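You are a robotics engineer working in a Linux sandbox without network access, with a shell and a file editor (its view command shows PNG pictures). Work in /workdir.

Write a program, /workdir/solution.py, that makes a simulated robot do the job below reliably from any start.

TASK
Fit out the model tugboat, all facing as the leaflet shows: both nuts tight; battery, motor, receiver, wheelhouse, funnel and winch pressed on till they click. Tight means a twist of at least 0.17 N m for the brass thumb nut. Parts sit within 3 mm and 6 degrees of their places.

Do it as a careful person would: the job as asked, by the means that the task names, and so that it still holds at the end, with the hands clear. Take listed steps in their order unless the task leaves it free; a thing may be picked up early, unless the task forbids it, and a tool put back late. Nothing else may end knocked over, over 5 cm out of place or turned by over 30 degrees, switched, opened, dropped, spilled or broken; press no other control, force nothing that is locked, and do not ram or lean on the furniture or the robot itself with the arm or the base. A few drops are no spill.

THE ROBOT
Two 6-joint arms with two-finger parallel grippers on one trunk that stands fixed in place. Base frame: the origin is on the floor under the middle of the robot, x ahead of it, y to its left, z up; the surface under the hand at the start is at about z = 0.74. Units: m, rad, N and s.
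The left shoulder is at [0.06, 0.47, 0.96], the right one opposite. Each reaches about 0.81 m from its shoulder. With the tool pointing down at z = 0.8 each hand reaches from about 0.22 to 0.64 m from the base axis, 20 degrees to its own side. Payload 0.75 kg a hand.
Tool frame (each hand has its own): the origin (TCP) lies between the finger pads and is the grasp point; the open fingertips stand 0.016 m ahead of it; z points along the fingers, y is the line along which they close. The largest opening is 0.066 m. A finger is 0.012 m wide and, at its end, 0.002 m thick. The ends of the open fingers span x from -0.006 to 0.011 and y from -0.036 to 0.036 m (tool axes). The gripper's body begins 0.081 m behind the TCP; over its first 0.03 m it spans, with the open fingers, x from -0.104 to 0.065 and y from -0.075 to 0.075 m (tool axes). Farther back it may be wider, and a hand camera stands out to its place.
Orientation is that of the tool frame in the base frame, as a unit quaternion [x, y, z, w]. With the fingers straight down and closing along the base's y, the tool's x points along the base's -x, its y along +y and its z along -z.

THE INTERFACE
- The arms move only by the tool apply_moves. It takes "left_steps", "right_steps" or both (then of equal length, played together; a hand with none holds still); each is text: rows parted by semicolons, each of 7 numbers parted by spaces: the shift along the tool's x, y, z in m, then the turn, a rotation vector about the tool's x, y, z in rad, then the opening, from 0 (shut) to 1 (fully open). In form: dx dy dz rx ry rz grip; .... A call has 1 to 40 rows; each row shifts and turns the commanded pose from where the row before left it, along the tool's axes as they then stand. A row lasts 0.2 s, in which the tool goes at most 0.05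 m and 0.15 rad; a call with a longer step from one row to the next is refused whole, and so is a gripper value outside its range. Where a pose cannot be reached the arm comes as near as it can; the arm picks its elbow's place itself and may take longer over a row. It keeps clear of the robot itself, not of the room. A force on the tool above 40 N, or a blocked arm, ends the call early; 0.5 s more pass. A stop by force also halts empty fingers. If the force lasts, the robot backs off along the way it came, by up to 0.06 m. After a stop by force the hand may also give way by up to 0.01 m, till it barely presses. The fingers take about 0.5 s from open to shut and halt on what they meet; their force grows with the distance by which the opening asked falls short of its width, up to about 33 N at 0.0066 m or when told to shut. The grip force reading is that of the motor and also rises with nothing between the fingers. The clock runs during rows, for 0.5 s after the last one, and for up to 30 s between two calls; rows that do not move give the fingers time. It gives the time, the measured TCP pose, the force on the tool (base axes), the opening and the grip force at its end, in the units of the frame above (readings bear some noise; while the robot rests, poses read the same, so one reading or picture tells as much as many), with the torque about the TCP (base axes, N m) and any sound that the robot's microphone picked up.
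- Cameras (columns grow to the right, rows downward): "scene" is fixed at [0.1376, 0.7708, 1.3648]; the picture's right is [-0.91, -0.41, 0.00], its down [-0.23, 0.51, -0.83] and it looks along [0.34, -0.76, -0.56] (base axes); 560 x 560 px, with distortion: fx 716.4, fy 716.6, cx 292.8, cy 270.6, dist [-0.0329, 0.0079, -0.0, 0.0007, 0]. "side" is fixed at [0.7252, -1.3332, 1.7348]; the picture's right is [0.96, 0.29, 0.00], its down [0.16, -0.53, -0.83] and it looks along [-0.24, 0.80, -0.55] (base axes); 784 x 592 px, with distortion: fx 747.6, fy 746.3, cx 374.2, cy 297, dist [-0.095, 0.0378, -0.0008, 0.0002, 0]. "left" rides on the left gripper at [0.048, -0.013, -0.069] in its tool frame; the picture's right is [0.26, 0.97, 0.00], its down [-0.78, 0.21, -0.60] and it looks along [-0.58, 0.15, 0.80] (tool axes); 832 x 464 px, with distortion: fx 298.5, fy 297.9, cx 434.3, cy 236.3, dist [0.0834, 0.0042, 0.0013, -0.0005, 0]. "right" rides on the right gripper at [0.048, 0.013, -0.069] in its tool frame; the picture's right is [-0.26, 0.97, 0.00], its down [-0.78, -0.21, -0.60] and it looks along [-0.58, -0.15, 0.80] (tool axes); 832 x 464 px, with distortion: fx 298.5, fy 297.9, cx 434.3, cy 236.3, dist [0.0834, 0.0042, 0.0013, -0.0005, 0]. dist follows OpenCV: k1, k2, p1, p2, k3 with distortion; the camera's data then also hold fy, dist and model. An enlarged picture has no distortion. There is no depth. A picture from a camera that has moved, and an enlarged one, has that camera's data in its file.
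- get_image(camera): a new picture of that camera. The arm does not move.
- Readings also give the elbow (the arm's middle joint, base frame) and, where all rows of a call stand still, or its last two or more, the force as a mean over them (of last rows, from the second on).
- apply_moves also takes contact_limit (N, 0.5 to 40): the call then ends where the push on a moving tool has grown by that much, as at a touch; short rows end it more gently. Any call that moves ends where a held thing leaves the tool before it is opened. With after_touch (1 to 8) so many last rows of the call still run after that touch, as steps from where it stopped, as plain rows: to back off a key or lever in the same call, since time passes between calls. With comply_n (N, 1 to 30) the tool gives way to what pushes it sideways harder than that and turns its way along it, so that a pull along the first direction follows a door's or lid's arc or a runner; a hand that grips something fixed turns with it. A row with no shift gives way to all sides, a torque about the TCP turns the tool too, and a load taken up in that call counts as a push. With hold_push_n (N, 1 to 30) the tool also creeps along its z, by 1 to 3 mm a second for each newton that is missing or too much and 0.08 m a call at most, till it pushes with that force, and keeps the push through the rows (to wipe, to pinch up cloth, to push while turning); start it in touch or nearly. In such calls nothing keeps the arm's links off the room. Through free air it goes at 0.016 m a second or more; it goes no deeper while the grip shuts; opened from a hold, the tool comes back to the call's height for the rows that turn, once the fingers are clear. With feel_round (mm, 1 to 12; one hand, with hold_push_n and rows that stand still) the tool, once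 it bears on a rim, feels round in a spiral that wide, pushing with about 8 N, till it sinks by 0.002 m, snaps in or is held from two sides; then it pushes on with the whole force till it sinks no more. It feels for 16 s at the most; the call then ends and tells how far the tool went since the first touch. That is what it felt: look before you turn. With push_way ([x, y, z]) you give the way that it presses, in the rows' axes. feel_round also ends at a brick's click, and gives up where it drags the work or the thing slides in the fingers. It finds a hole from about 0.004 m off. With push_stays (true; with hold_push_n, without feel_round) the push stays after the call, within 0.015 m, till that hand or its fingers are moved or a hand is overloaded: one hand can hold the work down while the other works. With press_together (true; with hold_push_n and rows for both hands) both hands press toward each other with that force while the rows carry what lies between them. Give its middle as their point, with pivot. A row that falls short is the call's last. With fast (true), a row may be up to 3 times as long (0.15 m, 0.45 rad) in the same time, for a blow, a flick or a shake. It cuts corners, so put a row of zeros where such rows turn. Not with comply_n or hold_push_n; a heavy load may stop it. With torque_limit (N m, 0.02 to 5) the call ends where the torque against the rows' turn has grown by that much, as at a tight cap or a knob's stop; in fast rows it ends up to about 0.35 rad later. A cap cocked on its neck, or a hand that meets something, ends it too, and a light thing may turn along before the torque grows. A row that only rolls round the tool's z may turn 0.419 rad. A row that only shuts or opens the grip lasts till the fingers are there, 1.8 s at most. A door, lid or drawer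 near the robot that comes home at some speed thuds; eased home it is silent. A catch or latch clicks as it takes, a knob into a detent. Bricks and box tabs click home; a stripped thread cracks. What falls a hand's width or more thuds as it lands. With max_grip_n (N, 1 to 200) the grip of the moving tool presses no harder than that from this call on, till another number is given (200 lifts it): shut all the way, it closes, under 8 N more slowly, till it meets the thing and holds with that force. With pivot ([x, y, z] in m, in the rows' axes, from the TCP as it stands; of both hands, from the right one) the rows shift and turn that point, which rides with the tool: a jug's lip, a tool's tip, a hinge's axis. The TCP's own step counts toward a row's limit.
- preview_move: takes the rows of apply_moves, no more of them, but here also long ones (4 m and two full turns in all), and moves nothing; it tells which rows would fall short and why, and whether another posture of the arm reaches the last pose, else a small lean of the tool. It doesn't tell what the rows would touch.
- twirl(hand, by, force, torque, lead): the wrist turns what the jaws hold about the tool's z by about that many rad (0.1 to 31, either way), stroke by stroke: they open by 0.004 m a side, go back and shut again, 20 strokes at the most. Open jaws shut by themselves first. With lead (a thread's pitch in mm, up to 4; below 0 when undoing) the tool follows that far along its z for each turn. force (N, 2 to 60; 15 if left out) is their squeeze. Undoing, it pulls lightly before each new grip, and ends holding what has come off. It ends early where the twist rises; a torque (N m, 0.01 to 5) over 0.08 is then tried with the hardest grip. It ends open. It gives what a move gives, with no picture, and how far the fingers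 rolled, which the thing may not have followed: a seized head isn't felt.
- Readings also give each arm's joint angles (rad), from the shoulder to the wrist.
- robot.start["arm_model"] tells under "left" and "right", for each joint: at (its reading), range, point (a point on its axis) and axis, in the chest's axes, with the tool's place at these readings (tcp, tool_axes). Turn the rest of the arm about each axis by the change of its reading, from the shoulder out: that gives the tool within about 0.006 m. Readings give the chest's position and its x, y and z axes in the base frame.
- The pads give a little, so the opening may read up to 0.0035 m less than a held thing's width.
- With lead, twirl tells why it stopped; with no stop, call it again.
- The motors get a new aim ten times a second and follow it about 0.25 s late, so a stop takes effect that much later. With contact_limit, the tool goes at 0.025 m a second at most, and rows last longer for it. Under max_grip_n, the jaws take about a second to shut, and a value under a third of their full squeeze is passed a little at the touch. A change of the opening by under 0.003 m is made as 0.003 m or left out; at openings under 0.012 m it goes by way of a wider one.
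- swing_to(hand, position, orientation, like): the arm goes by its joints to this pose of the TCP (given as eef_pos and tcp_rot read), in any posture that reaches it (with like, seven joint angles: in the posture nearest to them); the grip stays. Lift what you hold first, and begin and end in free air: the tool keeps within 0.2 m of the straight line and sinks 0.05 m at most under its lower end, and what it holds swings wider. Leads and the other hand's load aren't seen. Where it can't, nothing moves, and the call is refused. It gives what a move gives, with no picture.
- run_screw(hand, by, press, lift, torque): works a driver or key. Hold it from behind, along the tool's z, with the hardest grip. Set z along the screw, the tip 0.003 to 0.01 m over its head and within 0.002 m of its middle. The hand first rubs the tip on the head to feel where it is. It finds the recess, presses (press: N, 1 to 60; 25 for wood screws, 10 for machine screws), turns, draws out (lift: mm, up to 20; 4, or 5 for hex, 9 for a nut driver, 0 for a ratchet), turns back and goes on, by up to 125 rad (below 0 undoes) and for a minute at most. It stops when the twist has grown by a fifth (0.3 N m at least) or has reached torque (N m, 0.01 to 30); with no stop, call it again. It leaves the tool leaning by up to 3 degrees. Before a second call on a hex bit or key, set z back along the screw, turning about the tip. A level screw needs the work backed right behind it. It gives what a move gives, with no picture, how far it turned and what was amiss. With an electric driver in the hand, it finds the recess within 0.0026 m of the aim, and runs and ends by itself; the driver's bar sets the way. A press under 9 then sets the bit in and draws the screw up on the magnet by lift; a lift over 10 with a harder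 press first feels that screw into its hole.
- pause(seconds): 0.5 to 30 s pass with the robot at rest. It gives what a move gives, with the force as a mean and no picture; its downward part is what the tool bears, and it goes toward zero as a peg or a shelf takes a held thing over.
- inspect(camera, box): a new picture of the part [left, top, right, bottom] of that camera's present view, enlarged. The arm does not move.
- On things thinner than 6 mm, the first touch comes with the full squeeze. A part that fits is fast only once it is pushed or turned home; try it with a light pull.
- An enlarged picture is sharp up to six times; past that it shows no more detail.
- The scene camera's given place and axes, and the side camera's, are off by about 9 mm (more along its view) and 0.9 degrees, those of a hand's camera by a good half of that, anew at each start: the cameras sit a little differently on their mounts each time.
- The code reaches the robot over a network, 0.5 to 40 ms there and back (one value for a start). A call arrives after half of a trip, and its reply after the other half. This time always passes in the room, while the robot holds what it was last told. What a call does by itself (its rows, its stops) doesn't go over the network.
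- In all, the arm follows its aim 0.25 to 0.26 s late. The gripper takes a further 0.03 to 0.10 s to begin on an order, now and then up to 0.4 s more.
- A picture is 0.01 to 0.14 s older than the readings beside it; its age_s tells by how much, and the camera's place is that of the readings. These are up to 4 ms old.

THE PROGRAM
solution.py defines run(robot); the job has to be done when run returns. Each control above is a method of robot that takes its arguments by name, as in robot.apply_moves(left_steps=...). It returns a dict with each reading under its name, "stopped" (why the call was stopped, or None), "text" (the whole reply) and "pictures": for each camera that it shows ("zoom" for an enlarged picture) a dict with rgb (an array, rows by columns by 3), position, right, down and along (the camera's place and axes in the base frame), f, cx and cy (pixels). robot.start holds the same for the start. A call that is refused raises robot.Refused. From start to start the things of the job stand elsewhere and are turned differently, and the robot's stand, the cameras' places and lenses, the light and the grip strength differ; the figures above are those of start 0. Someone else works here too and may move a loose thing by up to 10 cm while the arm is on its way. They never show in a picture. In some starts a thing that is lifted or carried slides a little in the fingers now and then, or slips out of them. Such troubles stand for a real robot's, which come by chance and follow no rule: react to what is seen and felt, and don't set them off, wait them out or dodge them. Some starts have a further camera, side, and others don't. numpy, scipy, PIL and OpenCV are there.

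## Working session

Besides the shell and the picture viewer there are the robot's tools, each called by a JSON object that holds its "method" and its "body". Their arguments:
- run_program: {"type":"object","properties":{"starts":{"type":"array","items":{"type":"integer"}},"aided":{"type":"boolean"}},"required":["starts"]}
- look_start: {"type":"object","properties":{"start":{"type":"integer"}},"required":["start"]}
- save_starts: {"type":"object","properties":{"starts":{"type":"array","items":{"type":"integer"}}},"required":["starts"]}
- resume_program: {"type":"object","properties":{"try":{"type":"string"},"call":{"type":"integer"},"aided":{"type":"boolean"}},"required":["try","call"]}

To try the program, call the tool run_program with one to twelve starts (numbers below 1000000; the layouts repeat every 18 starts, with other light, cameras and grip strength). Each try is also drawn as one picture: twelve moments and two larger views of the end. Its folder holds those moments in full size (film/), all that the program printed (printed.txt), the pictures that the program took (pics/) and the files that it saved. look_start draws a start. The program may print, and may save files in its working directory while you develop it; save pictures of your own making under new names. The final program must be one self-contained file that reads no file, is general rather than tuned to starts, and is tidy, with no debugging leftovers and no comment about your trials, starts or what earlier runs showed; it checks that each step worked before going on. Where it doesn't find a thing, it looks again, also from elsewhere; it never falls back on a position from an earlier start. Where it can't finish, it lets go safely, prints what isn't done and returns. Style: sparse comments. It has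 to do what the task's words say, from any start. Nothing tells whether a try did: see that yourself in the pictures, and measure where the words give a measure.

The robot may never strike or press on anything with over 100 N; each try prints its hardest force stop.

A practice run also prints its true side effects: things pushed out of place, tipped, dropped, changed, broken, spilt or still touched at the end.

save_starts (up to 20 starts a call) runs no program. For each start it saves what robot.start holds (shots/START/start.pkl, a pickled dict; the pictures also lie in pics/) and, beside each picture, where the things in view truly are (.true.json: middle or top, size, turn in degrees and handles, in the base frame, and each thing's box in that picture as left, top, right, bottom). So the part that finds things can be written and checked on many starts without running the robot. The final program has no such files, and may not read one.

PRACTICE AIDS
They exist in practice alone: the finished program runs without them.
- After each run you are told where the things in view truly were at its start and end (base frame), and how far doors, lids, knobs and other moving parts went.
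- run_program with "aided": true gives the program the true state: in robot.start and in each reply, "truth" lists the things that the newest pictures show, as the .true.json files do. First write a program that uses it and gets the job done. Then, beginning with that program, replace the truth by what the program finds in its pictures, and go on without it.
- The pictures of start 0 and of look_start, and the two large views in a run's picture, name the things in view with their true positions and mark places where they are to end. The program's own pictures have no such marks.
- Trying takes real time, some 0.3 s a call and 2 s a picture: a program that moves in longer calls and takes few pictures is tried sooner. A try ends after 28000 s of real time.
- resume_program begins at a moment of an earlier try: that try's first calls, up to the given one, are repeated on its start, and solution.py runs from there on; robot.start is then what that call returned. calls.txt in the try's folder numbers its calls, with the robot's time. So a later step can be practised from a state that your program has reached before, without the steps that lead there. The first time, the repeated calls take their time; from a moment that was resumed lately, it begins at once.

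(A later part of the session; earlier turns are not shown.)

```bash
cd /workdir; cat src/e_calib.py src/i_find.py src/ia_recognise.py
```

```text
class Calibration:
    """Joint offsets, wrist play and camera mount of one arm: where its hand truly is."""

    PRIOR = np.r_[0.02, 0.01, 0.01, [0.045] * 3, [0.002] * 3, [5 * MM] * 3, [0.6 * DEG] * 3]

    def __init__(self, chain, mount):
        self.chain, self.nominal = chain, mount
        self.x = np.zeros(15)
        self.cov = np.diag(self.PRIOR ** 2)

    @property
    def mount(self):
        return nudge(self.nominal, self.x[9:])

    def lean(self, q):
        return np.tanh(self.chain.loads(q) / 0.03)

    def error(self, q):
        return self.x[:6] + np.r_[0, 0, 0, self.x[6:9] * self.lean(q)]

    def tool(self, q):
        return self.chain.tool(q + self.error(q))

    def reading_for(self, T):
        q = self.chain.angles(T)
        return q - self.error(q - self.x[:6])

    def slopes(self, q):
        """The camera's motion in its own axes for a change of each parameter."""
        J = adjoint(inv(self.mount)) @ self.chain.slopes(q + self.error(q))
        return np.c_[J, J[:, 3:] * self.lean(q), np.eye(6)]


SHAKE = spread(0.3, 0.3, 0.3, 0.08, 0.08, 0.08)
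PLANAR = [0, 1, 5]


class Sighting:
    """A fitted pose, in the camera's axes, of a thing on the table or (place None) of the fingers."""

    def __init__(self, calibration, q, place, found):
        self.calibration, self.q, self.place, self.T = calibration, q, place, found.T
        A = adjoint(inv(found.T))
        self.weight = np.linalg.solve(np.eye(6) + found.info @ A @ SHAKE @ A.T, found.info)


class Place:
    """Where a thing lay for as long as nothing touched it."""

    def __init__(self, T):
        self.T, self.cov = T, spread(60, 60, 2, 0.3, 0.3, 20)


def adjust(calibrations, sightings):
    """Fits the arms' calibrations and the things' places to all sightings together."""
    places = list(dict.fromkeys(s.place for s in sightings if s.place))
    at = {c: 15 * i + np.arange(15) for i, c in enumerate(calibrations)}
    at.update({p: 15 * len(calibrations) + 3 * i + np.arange(3) for i, p in enumerate(places)})
    n = 15 * len(calibrations) + 3 * len(places)
    for step in range(5):
        A, b = np.eye(n) * 1.0, np.zeros(n)
        for c in calibrations:
            A[at[c], at[c]] = c.PRIOR ** -2
            b[at[c]] = -c.x / c.PRIOR ** 2
        for s in sightings:
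            c = s.calibration
            if s.place:
                due = inv(c.tool(s.q) @ c.mount) @ s.place.T
                J = np.c_[-adjoint(inv(due)) @ c.slopes(s.q), np.eye(6)[:, PLANAR]]
                index = np.r_[at[c], at[s.place]]
            else:
                due = inv(c.mount)
                J, index = -adjoint(c.mount), at[c][9:]
            r = gap(due, s.T)
            s.misfit = r @ s.weight @ r
            W = s.weight / (1 + s.misfit / 16) if step > 1 else s.weight
            A[np.ix_(index, index)] += J.T @ W @ J
            b[index] += J.T @ W @ r
        cov = np.linalg.inv(A)
        d = cov @ b
        for c in calibrations:
            c.x, c.cov = c.x + d[at[c]], cov[np.ix_(at[c], at[c])]
        for p in places:
            p.T = p.T @ flat(np.r_[d[at[p]][:2], 0], d[at[p]][2])
            p.cov = spread(0, 0, 0.5, 0.05, 0.05, 0)
            p.cov[np.ix_(PLANAR, PLANAR)] = cov[np.ix_(at[p], at[p])]


# ---------------------------------------------------------------- finding things

def camera(view):
    calibration = view.arm.calibration
    return calibration.tool(view.q) @ calibration.mount


def own_fingers(view):
    return [(fingers(round(view.width, 4)), inv(view.arm.calibration.mount))]


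def doubt(view, T, cov):
    """Covariance, in its own axes, of the pose in which the view should show a thing at T."""
    calibration = view.arm.calibration
    J = adjoint(inv(T) @ camera(view))
    slopes = calibration.slopes(view.q)
    return J @ (slopes @ calibration.cov @ slopes.T + SHAKE) @ J.T + cov


def visible(view, P):
    """Where the view shows the points P, and which of them it shows clear of the fingers."""
    if not hasattr(view, 'hidden'):
        uv = np.stack(np.meshgrid(*(np.arange(0, n + 6, 6) for n in view.size)), -1)
        hit = cast(own_fingers(view), view.rays(uv))[3].reshape(uv.shape[:2]) >= 0
        view.hidden = cv2.dilate(hit.astype(np.float32), np.ones((3, 3)))
    X = apply(inv(camera(view)), P)
    uv = view.project(X)
    return uv, view.inside(uv) & (X[..., 2] > 0.02) & (sample(view.hidden, uv / 6) < 0.1)


def plan_grid(step):
    return np.stack(np.meshgrid(np.arange(0.12, 0.9, step), np.arange(-0.8, 0.8, step), TABLE, indexing='ij'), -1)[:, :, 0]


def flatten(view, P):
    """The view's tones at the points P of a level plane, and the weight that each deserves."""
    uv, shown = visible(view, P)
    sight = camera(view)[:3, 3] - P
    steep = sight[..., 2] / norm(sight)
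    return sample(view.blurred(0.8), uv), shown * (steep > 0.45) * steep ** 4


def greenness(tone, weight):
    green = tone @ np.array([-0.5, 1, -0.5], np.float32)
    return np.clip((green - np.median(green[weight > 0])) / 0.08 - 1, -0.3, 1)


def contrast(tone, weight):
    light = tone.mean(2)
    return np.clip(light - cv2.GaussianBlur(light, (0, 0), 4), -0.3, 0.3)


DECK_PATTERN = greenness, [(inset(OUTLINE, -15), -1), (OUTLINE, 1), (box(-75, 69, -22, 22, 0, 0)[[0, 2, 6, 4], :2], -1)]
HULL_PATTERN = contrast, [(inset(OUTLINE, -2), -1), (inset(OUTLINE, 4.3), 1), (inset(OUTLINE, 11), 0)]


def match(pattern, views, height, foot=0.0, keep=6):
    """Likely poses of a boat-shaped thing whose pattern lies at a height over its foot."""
    feature, shapes = pattern
    step, half = 3 * MM, 64
    P = plan_grid(step) + UP * (foot + height)
    total, weights = 0, 1e-3
    for view in views:
        tone, weight = flatten(view, P)
        if weight.any():
            total, weights = total + feature(tone, weight) * weight, weights + weight
    image = np.pad(np.broadcast_to(total / weights, P.shape[:2]).astype(np.float32), half)
    found = []
    for yaw in np.arange(0, 360, 3) * DEG:
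        template = np.zeros((2 * half + 1, 2 * half + 1), np.uint8) + 128
        for outline, value in shapes:
            corners = outline @ rot(UP * yaw)[:2, :2].T * MM / step + half
            cv2.fillPoly(template, [np.round(corners[:, ::-1] * 16).astype(np.int32)], 128 + 100 * value, cv2.LINE_AA, 4)
        score = cv2.matchTemplate(image, template.astype(np.float32) - 128, cv2.TM_CCORR)
        at = np.unravel_index(score.argmax(), score.shape)
        found.append((score[at], flat(P[at] - UP * height, yaw)))
    peaks = [f for i, f in enumerate(found) if f[0] >= max(found[i - 1][0], found[(i + 1) % len(found)][0])]
    return [T for _, T in sorted(peaks, key=lambda f: -f[0])[:keep]]


def settle(model, views, T, cov, others=()):
    """Fits a model near the pose T (camera's axes), searching as widely as the covariance calls for."""
    view = views[0]
    points = model.points[::len(model.points) // 40 + 1]
    sigmas = np.linalg.cholesky(cov + 1e-12 * np.eye(6)).T
    uv = view.project(apply(T, points))
    near = view.inside(uv, -50)
    if not near.any():
        return Fit(T, np.zeros((6, 6)), 0.0, 0)
    moves = np.array([view.project(apply(nudge(T, d), points[near])) - uv[near] for d in sigmas])
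    radius = 2.5 * np.sqrt((moves ** 2).sum((0, 2)).mean())
    starts = [T]
    if radius > 10:
        turn = np.sqrt(np.trace(cov[3:, 3:]))
        turns = np.arange(-int(min(2 * turn, 0.25) / 0.05), int(min(2 * turn, 0.25) / 0.05) + 1) * 0.05
        starts += [S for _, S in slide(model, view, T, min(radius, 90), others, turns, sigma=2.5 if radius < 30 else 4)]
    reaches = (6, 4, 3) if radius < 6 else (10, 6, 3) if radius < 30 else (20, 12, 6, 3)
    fits = [fit(model, views, S, cov * 4, others, reaches, prior=T) for S in starts]
    stiffness = np.linalg.inv(cov * 4)
    return max(fits, key=lambda f: f.support * np.sqrt(f.count) / (1 + gap(T, f.T) @ stiffness @ gap(T, f.T) / 40))


def find_fingers(views):
    """Fits the fingers to the mean of one hand's views, in which all else blurs away."""
    view = copy.copy(views[0])
    view.rgb = np.uint8(np.mean([v.rgb for v in views], 0))
    model, mount = fingers(round(view.width, 4)), view.arm.calibration.nominal
    cov = adjoint(mount) @ spread(7, 7, 7, 0.8, 0.8, 0.8) @ adjoint(mount).T
    starts = [S for d in itertools.product((-5, 5), (-5, 5), (-13, -5, 3, 11))
              for _, S in slide(model, view, inv(mount @ shift(*np.multiply(d, MM))), 60, sigma=4, keep=1)]
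    return max((fit(model, [view], pose(mount[:3, :3].T, S[:3, 3]), cov, (), (20, 12, 6, 3, 3), inv(mount)) for S in starts),
               key=lambda found: found.support)


# ---------------------------------------------------------------- telling the loose parts apart

CELL, DOT, SKETCH, BEARINGS = 3 * MM, 2 * MM, 21, 36


def unhidden(view, P, things):
    uv, shown = visible(view, P)
    for thing in things:
        back = inv(thing.T)
        shown[shown] = thing.model.entry(apply(back, camera(view)[:3, 3]), apply(back, P[shown]), 7 * MM)[0] > 1
    return uv, shown


def worth(view, P, things):
    """How good a look the view has at the points P."""
    uv, shown = unhidden(view, P, things)
    sight = camera(view)[:3, 3] - P
    steep = sight[..., 2] / norm(sight)
    return uv, shown * (steep > 0.45) * steep ** 2 * 0.3 / np.maximum(norm(sight), 0.2)


def oddness(tone):
    light = tone.mean(-1)
    return np.hypot(norm(tone - light[..., None]) / 0.13, light / np.where(light > 0, 0.4, 0.6))


def find_ground(view, things):
    """Gives the view its tones relative to the bare table's, and how unlike bare table each pixel is."""
    P = plan_grid(0.01)
    uv, shown = unhidden(view, P[(P[..., 0] > 0.22) & (P[..., 0] < 0.66) & (np.abs(P[..., 1]) < 0.38)], things)
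    tone, edges = view.blurred(1.0), norm(view.field(0))
    ground = np.median(sample(tone, uv[shown]), 0) if shown.sum() > 20 else np.log(np.add(TABLE_GREY, 24))
    small, busy = (cv2.resize(a, None, fx=0.125, fy=0.125, interpolation=cv2.INTER_AREA) for a in (tone, edges))
    for _ in range(3):
        weight = np.float32((busy < 0.1) & (oddness(small - ground) < 0.7))[..., None] + 1e-4
        ground = (cv2.GaussianBlur(weight * small + 1e-3 * ground, (0, 0), 6)
                  / (cv2.GaussianBlur(weight, (0, 0), 6)[..., None] + 1e-3))
    view.relative = tone - cv2.resize(np.float32(ground), tuple(view.size))
    odd = np.minimum(np.maximum(oddness(view.relative) ** 2, 3 * edges), 1)
    view.clutter = cv2.morphologyEx(np.float32(odd), cv2.MORPH_CLOSE, np.ones((9, 9)))


def clutter_map(views, things):
    """The share of the views in which each cell of the table is not bare, and how well the cell is seen."""
    total, weights = 0, 0
    for view in views:
        uv, weight = worth(view, plan_grid(CELL) + UP * 4 * MM, things)
        total, weights = total + weight * sample(view.clutter, uv), weights + weight
    return (total + 1e-3) / (weights + 1e-3), weights


def disc(diameter):
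    return cv2.getStructuringElement(cv2.MORPH_ELLIPSE, (int(diameter / CELL) | 1,) * 2)


def broad(mask, diameter):
    return cv2.morphologyEx(np.uint8(mask), cv2.MORPH_OPEN, disc(diameter)) > 0


def distance(mask):
    """From each cell to the mask's edge; below 0 inside."""
    return (cv2.distanceTransform(np.uint8(~mask), cv2.DIST_L2, 5) - cv2.distanceTransform(np.uint8(mask), cv2.DIST_L2, 5)) * CELL


def clearance(things, P):
    return np.min([thing.model.room(apply(inv(thing.T), P)) for thing in things], 0)


class Table:
    """The table top, and what else than the known things stands on it."""

    LOW, SLOPE = 0.085, 1.8

    def __init__(self, views, things):
        P = plan_grid(CELL)
        share, weight = clutter_map(views, things)
        known = clearance(things, P + UP * 2 * MM) < 12 * MM
        labels = cv2.connectedComponents(np.uint8(~broad(share > 0.6, 0.014) | known), connectivity=4)[1]
        bare = labels == np.bincount(labels[known]).argmax()
        top = np.zeros(bare.shape, np.uint8)
        cv2.fillConvexPoly(top, np.int32(cv2.boxPoints(cv2.minAreaRect(cv2.findNonZero(np.uint8(broad(bare, 0.03)))))), 1)
        self.corner = P[0, 0, :2]
        self.edge = -distance(top > 0)
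        apart = (distance(known) > 0.035) & (self.edge > 0.045)
        self.other = distance(broad(~bare & ~known & (top > 0), 0.075) | broad(~bare & apart, 0.03))
        self.spots = P[(self.edge > 0) & broad((share > 0.65) & (weight > 0.02), 0.015) & ~known
                       & ~broad((share > 0.6) & ~known, 0.12)]
        self.bare = np.float32((share < 0.55) | known)

    def at(self, grid, P):
        return sample(grid, ((P[..., :2] - self.corner) / CELL)[..., ::-1])

    def room(self, P):
        """Level distance from the other things, which are taken to be the taller the broader they are."""
        height = P[..., 2] - TABLE
        return self.at(self.other, P) + (height > self.LOW) * height / self.SLOPE


def screen(middle, sight, half):
    """A square of dots facing along the sight, and its axes."""
    right = np.cross(UP, sight) / norm(np.cross(UP, sight))
    axes = np.array([np.cross(sight, right), right])
    return middle + (np.indices((2 * half + 1,) * 2).transpose(1, 2, 0) - half) @ axes * DOT, axes


def traits(tone):
    """Hue, lightness and edges of a small picture, each kept within bounds."""
    tone = cv2.GaussianBlur(np.float32(tone), (0, 0), 0.6)
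    hue = tone[..., :3] @ np.array([[0.7, -0.4], [0, 0.8], [-0.7, -0.4]])
    light = tone[..., :3].mean(2)
    gx, gy = np.gradient(tone, axis=(0, 1))
    xx, yy, xy = (gx * gx).sum(2), (gy * gy).sum(2), (gx * gy).sum(2)
    edges = np.dstack([xx - yy, 2 * xy]) / (xx + yy + 0.09 ** 2)[..., None]
    return np.float32(np.dstack([hue / np.hypot(norm(hue), 0.3)[..., None], 0.6 * light / np.hypot(light, 0.6), edges]))


@functools.lru_cache(60)
def sketches(model, slope, far):
    """The traits of a model seen from each bearing at a slope, and the dots that tell of it."""
    looks, windows = [], []
    for bearing in np.arange(BEARINGS) * 2 * np.pi / BEARINGS:
        sight = rot(UP * bearing) @ [np.cos(slope), 0, np.sin(slope)]
        dots = screen(UP * 15 * MM, sight, SKETCH)[0]
        t, face = (a.reshape(dots.shape[:2]) for a in model.entry(UP * 15 * MM + far * sight, dots.reshape(-1, 3)))
        hit = np.isfinite(t)
        looks.append(traits(np.dstack([model.tones[face] - np.log(np.add(TABLE_GREY, 24)), 0 * hit + 0.4]) * hit[..., None]))
        windows.append(cv2.dilate(np.float32(hit), cv2.getStructuringElement(cv2.MORPH_ELLIPSE, (9, 9))))
    looks, windows = np.array(looks), np.array(windows)
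    return looks.reshape(BEARINGS, -1), (looks ** 2).sum(3).reshape(BEARINGS, -1), windows.reshape(BEARINGS, -1)


def likeness(models, views, spots, things):
    """For spots close together: how much each model, at each yaw, looks like what the views show."""
    middle = spots.mean(0) + UP * 15 * MM
    near = middle + box(-12, 12, -12, 12, -12, 0) * MM
    ranked = sorted(((worth(view, near, things)[1].mean(), i) for i, view in enumerate(views)), reverse=True)
    total, weights = np.zeros((len(spots), len(models), BEARINGS)), 0.03
    for weight, i in ranked[:5]:
        if weight <= 0.2 * ranked[0][0]:
            break
        sight = camera(views[i])[:3, 3] - middle
        dots, axes = screen(middle, sight / norm(sight), SKETCH + 12)
        uv, shown = unhidden(views[i], dots - sight / norm(sight) * 5 * MM, things)
        seen = traits(sample(views[i].relative, visible(views[i], dots)[0])) * shown[..., None]
        corners = np.round((spots - spots.mean(0)) @ axes.T / DOT).astype(int).clip(-12, 12) + 12
        seen, power, shown = (np.array([a[r:r + 2 * SKETCH + 1, c:c + 2 * SKETCH + 1].ravel() for r, c in corners])
                              for a in (seen, (seen ** 2).sum(2), np.float32(shown)))
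        slope = min(round(np.arcsin(sight[2] / norm(sight)) / DEG / 10) * 10, 88) * DEG
        order = (round(np.arctan2(sight[1], sight[0]) / (2 * np.pi) * BEARINGS) - np.arange(BEARINGS)) % BEARINGS
        for k, model in enumerate(models):
            looks, powers, windows = sketches(model, slope, 0.3 if norm(sight) > 0.19 else 0.12)
            due = shown @ powers.T
            share = weight * (due / powers.sum(1)) ** 2
            alike = seen @ looks.T / np.sqrt((due + 1) * (power @ windows.T + 0.15 * due + 1))
            total[:, k] += (share * alike)[:, order]
            weights = weights + np.eye(len(models))[k][:, None] * share[:, None, order]
    return total / weights


def has_bore(views, T, things):
    """Tells a thumb nut from a domed one by the dark hole in its top."""
    centres = apply(T, level(np.indices((7, 7)).reshape(2, -1).T - 3, 16) * MM)
    total, weights = 0, 1e-3
    for view in views:
        uv, weight = worth(view, centres, things)
        if weight.min() > 0:
            light = view.relative.mean(2)
            around = sample(light, visible(view, centres[:, None] + circle(0, 7 * MM, n=10))[0])
            total += weight.mean() * np.clip((around.min(1) - sample(light, uv)).max(), 0, 0.4)
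            weights += weight.mean()
    return total / weights > 0.2


def recognise(views, spots, table, things):
    """What lies at the spots, the likeliest first: (likeness, kind, pose)."""
    tiles = np.unique(spots // 0.03, axis=0, return_inverse=True)[1].ravel()
    guesses, found = [], []
    for tile in set(tiles):
        group = spots[tiles == tile]
        score = likeness([kind.model for kind in SMALL], views, group, things)
        for k, kind in enumerate(SMALL):
            spot, yaw = np.unravel_index(score[:, k].argmax(), score[:, k].shape)
            bare = table.at(table.bare, group[spot] + circle(0, kind.radius + 18 * MM)).mean()
            guesses.append((score[spot, k, yaw] - 0.15 * (1 - bare), kind, flat(group[spot], yaw * 2 * np.pi / BEARINGS)))
    for score, kind, T in sorted(guesses, key=lambda guess: -guess[0]):
        if score > 0.25 and all(norm((T - S)[:2, 3]) > 0.7 * (kind.radius + other.radius) + 4 * MM for _, other, S in found):
            found.append((score, kind, T))
    return [(score, kind, T) for score, kind, T in found if kind is not NUT or has_bore(views, T, things)]
```

```bash
cd /workdir; cat src/j_plan.py src/k_scene.py
```

```text
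# ---------------------------------------------------------------- grasps and ways

GAP = 4 * MM
PLATFORM_X, PLATFORM_Z = 0.168, 0.845
SKEWS = (0, -10, 10, -20, 20, -30, 30)
DETOUR = 4.0
YAWS = np.array([flat((0, 0, 0), yaw * DEG) for yaw in range(0, 360, 30)])


class Thing:
    """Its seat is its pose in the hull's axes once it is set in; it is done once it is also fast."""

    seat, done, fallen = None, False, False

    def __init__(self, kind, T):
        self.kind, self.model, self.T = kind, kind.model, T

    @property
    def tumbled(self):
        return self.T[2, 2] < np.cos(20 * DEG)


class Grasp:
    """A tool pose in a part's axes. A skewed one turns the part square as the fingers shut."""

    def __init__(self, kind, grip, turn, tilt, skew, turning):
        way, width, (x, y, z), tip = grip
        depth = 1.5 if turning else z - tip
        if not turning:
            z = max(z, tip + depth * np.cos(tilt) + 5 * abs(np.sin(tilt)))
        self.contact, self.point = np.array([x, y, z]) * MM, shift(*(TIP - UP * depth * MM))
        self.T, self.square = (upright(self.contact, (way - 90) * DEG + turn + s, tilt) @ inv(self.point) for s in (skew, 0))
        self.width, self.tilt = width * MM, tilt
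        self.opening = (width / np.cos(skew) + 18 * abs(np.tan(skew))) * MM + 2 * GAP
        if kind in SMALL:
            sound = abs(span(kind.model, self.square) - self.width) < 2.5 * MM
        else:
            sound = kind.model.room(apply(self.T, BODY_POINTS) - UP * 4 * MM).min() > 3 * MM
        self.cost = (skew / 0.2) ** 2 if sound and self.opening <= FULL_OPEN else np.inf


@functools.cache
def grasps(kind, skew=0, turning=False):
    """Turning grasps, for parts that have tumbled, come from all round."""
    return [Grasp(kind, grip, turn, tilt * DEG, skew * DEG, turning) for grip in kind.grips for turn in (0, np.pi)
            for tilt in (range(-175, 181, 5) if turning else range(-50, 51, 5))]


def levelled(tools):
    """Tool poses swung about the fingertips till the fingers close on the level."""
    y = tools[..., :3, 1] * [1, 1, 0] + 1e-9
    x = np.cross(y, tools[..., :3, 2]) + 1e-18
    out = tools.copy()
    out[..., :3, :3] = np.stack([v / norm(v)[..., None] for v in (x, y, np.cross(x, y))], -1)
    out[..., :3, 3] += (tools - out)[..., :3, :3] @ TIP
    return out


class Planner:
    """Weighs the ways of moving one thing among the others."""

    def __init__(self, arms, table, thing, things):
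        self.arms, self.table, self.thing, self.kind = arms, table, thing, thing.kind
        self.others = [other for other in things if other is not thing and (thing.seat is None or other.seat is None)]
        self.turning = thing.tumbled
        self.choice = grasps(self.kind, 0, self.turning)

    def room(self, tools, opening, load=np.zeros((0, 3))):
        """The least distance of the hand and the points of its load from all else, for each tool pose."""
        P = np.float32(np.vstack([load, hand_points(opening)]) @ tools[:, :3, :3].transpose(0, 2, 1) + tools[:, None, :3, 3])
        free = np.minimum(self.table.room(P), np.maximum(P[..., 0] - PLATFORM_X, P[..., 2] - PLATFORM_Z))
        least = np.minimum(free.min(1), P[:, -len(BODY_POINTS):, 2].min(1) - TABLE - 6 * MM)
        least[P[..., 2].min(1) < TABLE + MM] = -1
        for other in self.others:
            if norm(tools[:, :2, 3] - other.T[:2, 3]).min() < other.kind.radius + 0.26:
                near = P[..., 2] < other.T[2, 3] + other.kind.height + 2 * MM
                near[near] = norm(P[near][:, :2] - other.T[:2, 3]) < other.kind.radius + 25 * MM
                np.minimum.at(least, np.nonzero(near)[0], other.model.room(apply(inv(other.T), P[near] - UP * 1.5 * MM)))
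        return least

    def heights(self, arm, way):
        """How high the hand has to be on a way for it and its load to pass over everything."""
        levels = np.arange(TABLE + 0.02, TRAVEL + 0.03, 0.01)
        tools = np.repeat(way[:, None], len(levels), 1)
        tools[..., 2, 3] = levels - 16 * MM
        free = self.room(arm.chain.within(tools).reshape(-1, 4, 4), arm.width, apply(arm.grip, self.kind.shell))
        needed = np.where(free.reshape(len(way), -1) < 15 * MM, levels + 0.01, TABLE).max(1)
        needed = np.maximum(needed, np.maximum(np.r_[needed[1:], 0], np.r_[0, needed[:-1]]))
        return np.minimum(np.maximum.accumulate(needed), np.maximum.accumulate(needed[::-1])[::-1])

    def judge(self, arm, choice, poses, give=0.0):
        """The cost of each grasp at each of the thing's poses; infinite where it cannot be had."""
        tools = poses[:, None] @ np.array([grasp.T for grasp in choice])
        askew, tilt = np.abs(tools[..., 2, 1]), np.arccos(np.clip(-tools[..., 2, 2], -1, 1))
        cost = np.array([grasp.cost for grasp in choice]) + (tilt / 0.6) ** 2 + (askew / 0.25) ** 2
        cost[(askew > 0.7) | (tilt > 1.05)] = np.inf
        openings = np.array([grasp.opening for grasp in choice])
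        for opening in set(openings):
            which = tuple(np.argwhere(np.isfinite(cost) & (openings == opening)).T)
            T = levelled(tools[which])
            extra = 3 * np.exp(-np.maximum(arm.chain.slack(T), 0) / 0.02)
            extra[~(arm.chain.allows(T, give) & arm.chain.allows(raised(T, 0.05), give))] = np.inf
            left = np.flatnonzero(np.isfinite(extra))
            for k in range(0, len(left), 200):
                free = self.room(T[left[k:k + 200]], opening)
                extra[left[k:k + 200]] += np.where(free > -give * MM, 4 * np.exp(-np.maximum(free, 0) / 0.004), np.inf)
            cost[which] += extra
        return cost

    def judge_seat(self, arm, choice, seat, give=0.0):
        """Parts are best pressed on straight from above, and nuts can only be turned so."""
        tilt = np.arccos(np.clip([-(seat @ grasp.T)[2, 2] for grasp in choice], -1, 1))
        return self.judge(arm, choice, seat @ self.kind.turns, give) + (tilt / (0.1 if self.kind is NUT else 0.2)) ** 2

    def spare(self, P):
        """How much bare table is left round each set of points."""
        return np.min([clearance(self.others, P), self.table.room(P), self.table.at(self.table.edge, P) + self.kind.radius / 8], (0, 2))

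    def footprints(self, poses):
        corner, grid = self.thing.model.relief
        cells = np.argwhere(grid[::4, ::4, 1] < 2 * MM) * 4
        return level(corner[:2] + cells * MM, 2 * MM) @ poses[:, :3, :3].transpose(0, 2, 1) + poses[:, None, :3, 3]

    def stands(self, apart):
        """Level poses on the freest stretches of the table, by place and yaw."""
        P = plan_grid(0.012).reshape(-1, 3)
        P = P[(P[:, 0] > 0.235) & (P[:, 0] < 0.62) & (np.abs(P[:, 1]) < 0.42) & (self.table.at(self.table.edge, P) > 0.06)]
        rings = (np.vstack([circle(UP * 2 * MM, r * share) for share in (0.4, 1)]) for r in self.kind.radius + np.array([0, 0.024, 0.048]))
        spare = np.array([self.spare(P[:, None] + ring).clip(0, 0.024) for ring in rings])
        places = []
        for i in np.argsort(-spare.sum(0)):
            if spare[0, i] > 9 * MM and all(norm(P[i] - p) > apart for p in places):
                places.append(P[i])
        return np.array([flat(p) @ YAWS for p in places]).reshape(-1, len(YAWS), 4, 4)

    def weigh(self, poses):
        self.poses = poses.reshape(-1, 4, 4)
        self.cost = np.array([self.judge(arm, self.choice, self.poses) for arm in self.arms])

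    def onward(self):
        """For each arm and grasp: the least cost of setting the thing down, and of all that is left to do then."""
        return (self.cost + self.left[:, None]).min(1, initial=np.inf)

    def picks(self):
        """The cost of taking the thing as it lies, by arm, square grasp, skew and turn."""
        skews = SKEWS if self.kind in SMALL and not self.kind.round and not self.turning else (0,)
        cost = np.array([[self.judge(arm, grasps(self.kind, skew, self.turning), self.thing.T @ self.kind.turns)
                          for skew in skews] for arm in self.arms])
        return cost.transpose(0, 3, 1, 2)

    def choose(self, picks, onward):
        total = picks + onward[:, :, None, None]
        arm, grasp, skew, turn = np.unravel_index(total.argmin(), total.shape)
        if np.isinf(total.min()):
            raise Trouble(f'no grasp on the {self.kind.name} leads on')
        chosen = grasps(self.kind, SKEWS[skew], self.turning)[grasp]
        log('plan', self.kind.name, self.arms[arm].side, 'w', round(chosen.width / MM), 'tilt', round(chosen.tilt / DEG), 'skew', SKEWS[skew], 'cost', round(picks[arm, grasp, skew, turn], 1), round(onward[arm, grasp], 1))
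        self.thing.T = self.thing.T @ self.kind.turns[turn]
        return self.arms[arm], chosen

    def toward(self, seat):
        """The arm and grasp with which to begin the way to a seat, if need be by way of stands on the table."""
        if self.turning:
            return self.toward_upright()
        picks = self.picks()
        onward = direct = np.array([self.judge_seat(arm, self.choice, seat).min(0) for arm in self.arms])
        self.weigh(np.zeros((0, 4, 4)))
        self.left = np.zeros(0)
        roundabout = (picks.min((2, 3)) + direct).min() > picks.min() + direct.min() + DETOUR
        if self.kind in SMALL and (roundabout or self.thing.fallen):
            self.weigh(self.stands(0.034))
            for _ in range(3):
                left = (self.cost + onward[:, None]).min((0, 2)).reshape(-1, len(YAWS))
                self.left = DETOUR + (np.repeat(left.min(1), len(YAWS)) if self.kind.round else left.ravel())
                onward = np.minimum(direct, self.onward())
        return self.choose(picks, onward)

    def toward_upright(self):
        """The same for the way back onto the part's foot, a quarter turn at a time."""
        rests = [R for R in self.kind.rests if R[2, 2] > self.thing.T[2, 2] + 0.5 or R[2, :3] @ self.thing.T[2, :3] > 0.8]
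        self.weigh(self.stands(0.09)[:8, :, None] @ np.array(rests))
        standing, height = self.poses[:, 2, 2] > 0.99, np.ptp(self.poses[:, 2, :3] @ self.kind.shell.T, axis=1)
        self.left = np.where(standing, 0, np.inf)
        for _ in range(4):
            self.left = np.where(standing, 0, DETOUR + 60 * height + (self.cost + self.onward()[:, None]).min((0, 2)))
        return self.choose(self.picks(), self.onward())

    def next_place(self, arm, seat):
        """Where to put the thing as it now sits in the fingers: a turn on its seat, or else a pose on the table."""
        actual = copy.copy(arm.grasp)
        actual.T, actual.cost, actual.opening = inv(arm.grip), 0, actual.width + 2 * GAP
        direct = self.judge_seat(arm, [actual], seat, give=1.5)[:, 0] + (np.inf if self.turning else 0)
        misfit = np.array([norm(gap(grasp.T, actual.T) * [30, 30, 30, 1, 1, 1]) for grasp in self.choice])
        detour = self.cost[self.arms.index(arm)] + self.left[:, None] + np.where(misfit < misfit.min() + 0.25, 20 * misfit, np.inf)
        log('onward', round(direct.min(), 1), round(detour.min(initial=np.inf) - 20 * misfit.min(), 1), round(misfit.min(), 2))
        if direct.min() + 20 * misfit.min() < detour.min(initial=np.inf):
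            return self.kind.turns[direct.argmin()], None
        if np.isinf(detour).all():
            return None, arm.home
        place, grasp = np.unravel_index(detour.argmin(), detour.shape)
        return None, self.poses[place] @ self.choice[grasp].T @ arm.grip

    def to_table(self, poses, costs):
        """The arm, grasp and pose for a move to one of the poses."""
        self.weigh(poses)
        self.left = costs
        arm, grasp = self.choose(self.picks(), self.onward())
        return arm, grasp, poses[(self.cost[self.arms.index(arm), :, self.choice.index(grasp)] + costs).argmin()]


# ---------------------------------------------------------------- what is known of the table

SURVEY = ((0.28, 0.1, 1.0, 0, 15), (0.3, 0.12, 0.98, -70, 10), (0.3, 0.0, 1.0, 0, 0), (0.42, 0.1, 1.0, -60, 10),
          (0.45, 0.1, 0.98, 60, 0), (0.5, 0.15, 1.0, 0, 20), (0.52, 0.2, 0.98, -90, 0), (0.52, 0.3, 1.0, 0, 15),
          (0.4, 0.3, 1.0, 0, 20), (0.3, 0.3, 1.0, 0, 10))
STILL = spread(1, 1, 1, 0.1, 0.1, 0.3)


class Scene:
    def __init__(self, robot):
        self.robot = robot
        self.arms = [Arm(robot, side) for side in ('left', 'right')]
        self.sightings, self.things, self.busy = [], [], None

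    def use(self, arm):
        """Parks the other arm."""
        if arm is not self.busy:
            for other in self.arms:
                if other is not arm:
                    other.travel(upright((0.27, np.sign(other.chain.shoulder[1]) * 0.5, 1.02)))
            self.busy = arm

    def learn(self, view, place, found):
        self.sightings.append(Sighting(view.arm.calibration, view.q, place, found))
        adjust([arm.calibration for arm in self.arms], self.sightings)

    def survey(self):
        views = []
        for arm in self.arms:
            self.use(arm)
            side = np.sign(arm.chain.shoulder[1])
            for x, y, z, yaw, pitch in SURVEY:
                arm.travel(upright((x, side * y, z), side * yaw * DEG, pitch * DEG))
                views.append(arm.picture())
        return views

    def search(self, kind, pattern, views, height, foot=0.0):
        best = None
        for T in match(pattern, views, height, foot, keep=4):
            view = max(views, key=lambda v: visible(v, apply(T, kind.model.points[::10]))[1].sum())
            found = settle(kind.model, [view], inv(camera(view)) @ T, doubt(view, T, spread(3, 3, 1, 0.1, 0.1, 2)),
                           own_fingers(view))
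            if best is None or found.support > best[0].support:
                best = found, view, T
        return best

    def confirm(self, kind, place, view):
        found = settle(kind.model, [view], inv(camera(view)) @ place.T, doubt(view, place.T, STILL), own_fingers(view))
        if found.support > 0.35 and found.count > 40:
            self.learn(view, place, found)

    def calibrate(self, views):
        """Finds the deck and the hull, and from them where the hands and their cameras truly are."""
        P, deck = plan_grid(0.01), None

        def green(view):
            tone, weight = flatten(view, P)
            return weight.any() and ((greenness(tone, weight) > 0.5) * weight).sum()

        for arm in self.arms:
            own = sorted((v for v in views if v.arm is arm), key=green, reverse=True)
            self.learn(own[0], None, find_fingers(own))
            found, view, T = self.search(DECK, DECK_PATTERN, own[:1], PLATE_Z * MM)
            deck = deck or Place(T)
            self.learn(view, deck, found)
            for view in own[1:]:
                self.confirm(DECK, deck, view)
        found, best, T = self.search(HULL, HULL_PATTERN, views, RIM_Z * MM)
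        hull = Place(T)
        self.learn(best, hull, found)
        for view in views:
            if view is not best:
                self.confirm(HULL, hull, view)
        self.hull, self.deck = Thing(HULL, hull.T), Thing(DECK, deck.T)
        self.hull.seat = np.eye(4)
        self.things += [self.hull, self.deck]

    def look_at(self, spot, earlier=()):
        """A steep, clear view of a spot, from elsewhere than the earlier ones."""
        options = []
        for arm in self.arms:
            mount = arm.calibration.mount
            for yaw, pitch in itertools.product(range(0, 360, 20), range(-50, 21, 10)):
                T = upright((0, 0, 0), yaw * DEG, pitch * DEG)
                eye, sight = apply(T, mount[:3, 3]), T[:3, :3] @ mount[:3, :3] @ (0, -0.2, 1)
                T[:3, 3] = spot - eye + sight * (TRAVEL + eye[2] - spot[2]) / sight[2]
                eye += T[:3, 3]
                if arm.chain.allows(T):
                    back = inv(self.hull.T)
                    hidden = np.isfinite(HULL.model.entry(apply(back, eye), apply(back, spot[None]), 0.02)[0][0])
                    used = sum(np.exp(-norm(camera(view)[:3, 3] - eye) / 0.06) for view in earlier)
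                    options.append((-sight[2] / norm(sight) - 0.3 * hidden - 0.3 * used + 0.03 * (arm is self.busy), arm, T))
        if not options:
            raise Trouble('a place is out of sight')
        _, arm, T = max(options, key=lambda o: o[0])
        self.use(arm)
        arm.opening = FULL_OPEN
        arm.travel(T)
        view = arm.picture()
        view.spot = spot
        find_ground(view, self.things)
        return view

    def look_behind_hull(self, views):
        spots = [p for p in apply(self.hull.T, level(inset(OUTLINE, -45), 5) * MM) if p[0] > self.hull.T[0, 3] + 0.07]
        for _ in range(3):
            seen = sum(worth(view, np.array(spots), self.things)[1] for view in views)
            if seen.min() < 1.5:
                views.append(self.look_at(spots[seen.argmin()], views))

    def find_parts(self, views):
        """Finds every small part; doubtful ones get a closer look."""
        for view in views:
            find_ground(view, self.things)
        self.look_behind_hull(views)
        table = Table(views, self.things)
        found = recognise(views, table.spots, table, self.things)
        for _ in range(6):
            doubts = [rival for kind in SMALL for rival in self.doubtful(kind, len(kind.seats), found, views[len(SURVEY) * 2:])]
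            if not doubts:
                break
            spot = doubts[0][:3, 3]
            log('doubt', np.round(spot, 3))
            views.append(self.look_at(spot, views))
            found = [f for f in found if norm(f[2][:3, 3] - spot) > 0.04]
            found += recognise(views, table.spots[norm(table.spots - spot) < 0.03], table, self.things)
            found.sort(key=lambda f: -f[0])
        log('found', ' '.join(f'{kind.name[:3]}{score * 100:.0f}' for score, kind, _ in found))
        for kind in SMALL:
            self.things += [Thing(kind, T) for _, other, T in found if other is kind][:len(kind.seats)]
        self.table = Table(views, self.things)

    @staticmethod
    def doubtful(kind, count, found, looks):
        """Poses of the last part of a kind and of its rival, if it is close and they have had no look yet."""
        pair = [f for f in found if f[1] is kind][count - 1:count + 1]
        if len(pair) < 2 or pair[0][0] > pair[1][0] + 0.07:
            return []
        return [T for _, _, T in pair if all(norm(look.spot - T[:3, 3]) > 0.03 for look in looks)]

    def in_sight(self, view, *but):
        """All that may hide a thing from the view, in the camera's axes."""
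        back = inv(camera(view))
        others = [(t.model, back @ t.T) for t in self.things if t not in but and norm((back @ t.T)[:3, 3]) < 0.4]
        return others + own_fingers(view)

    def locate(self, view, thing, cov):
        """Corrects a thing's pose from a view; tells how well it fitted."""
        found = settle(thing.model, [view], inv(camera(view)) @ thing.T, doubt(view, thing.T, cov), self.in_sight(view, thing))
        log('locate', thing.kind.name, round(found.support, 2), found.count, fm(gap(thing.T, camera(view) @ found.T)))
        return found
```

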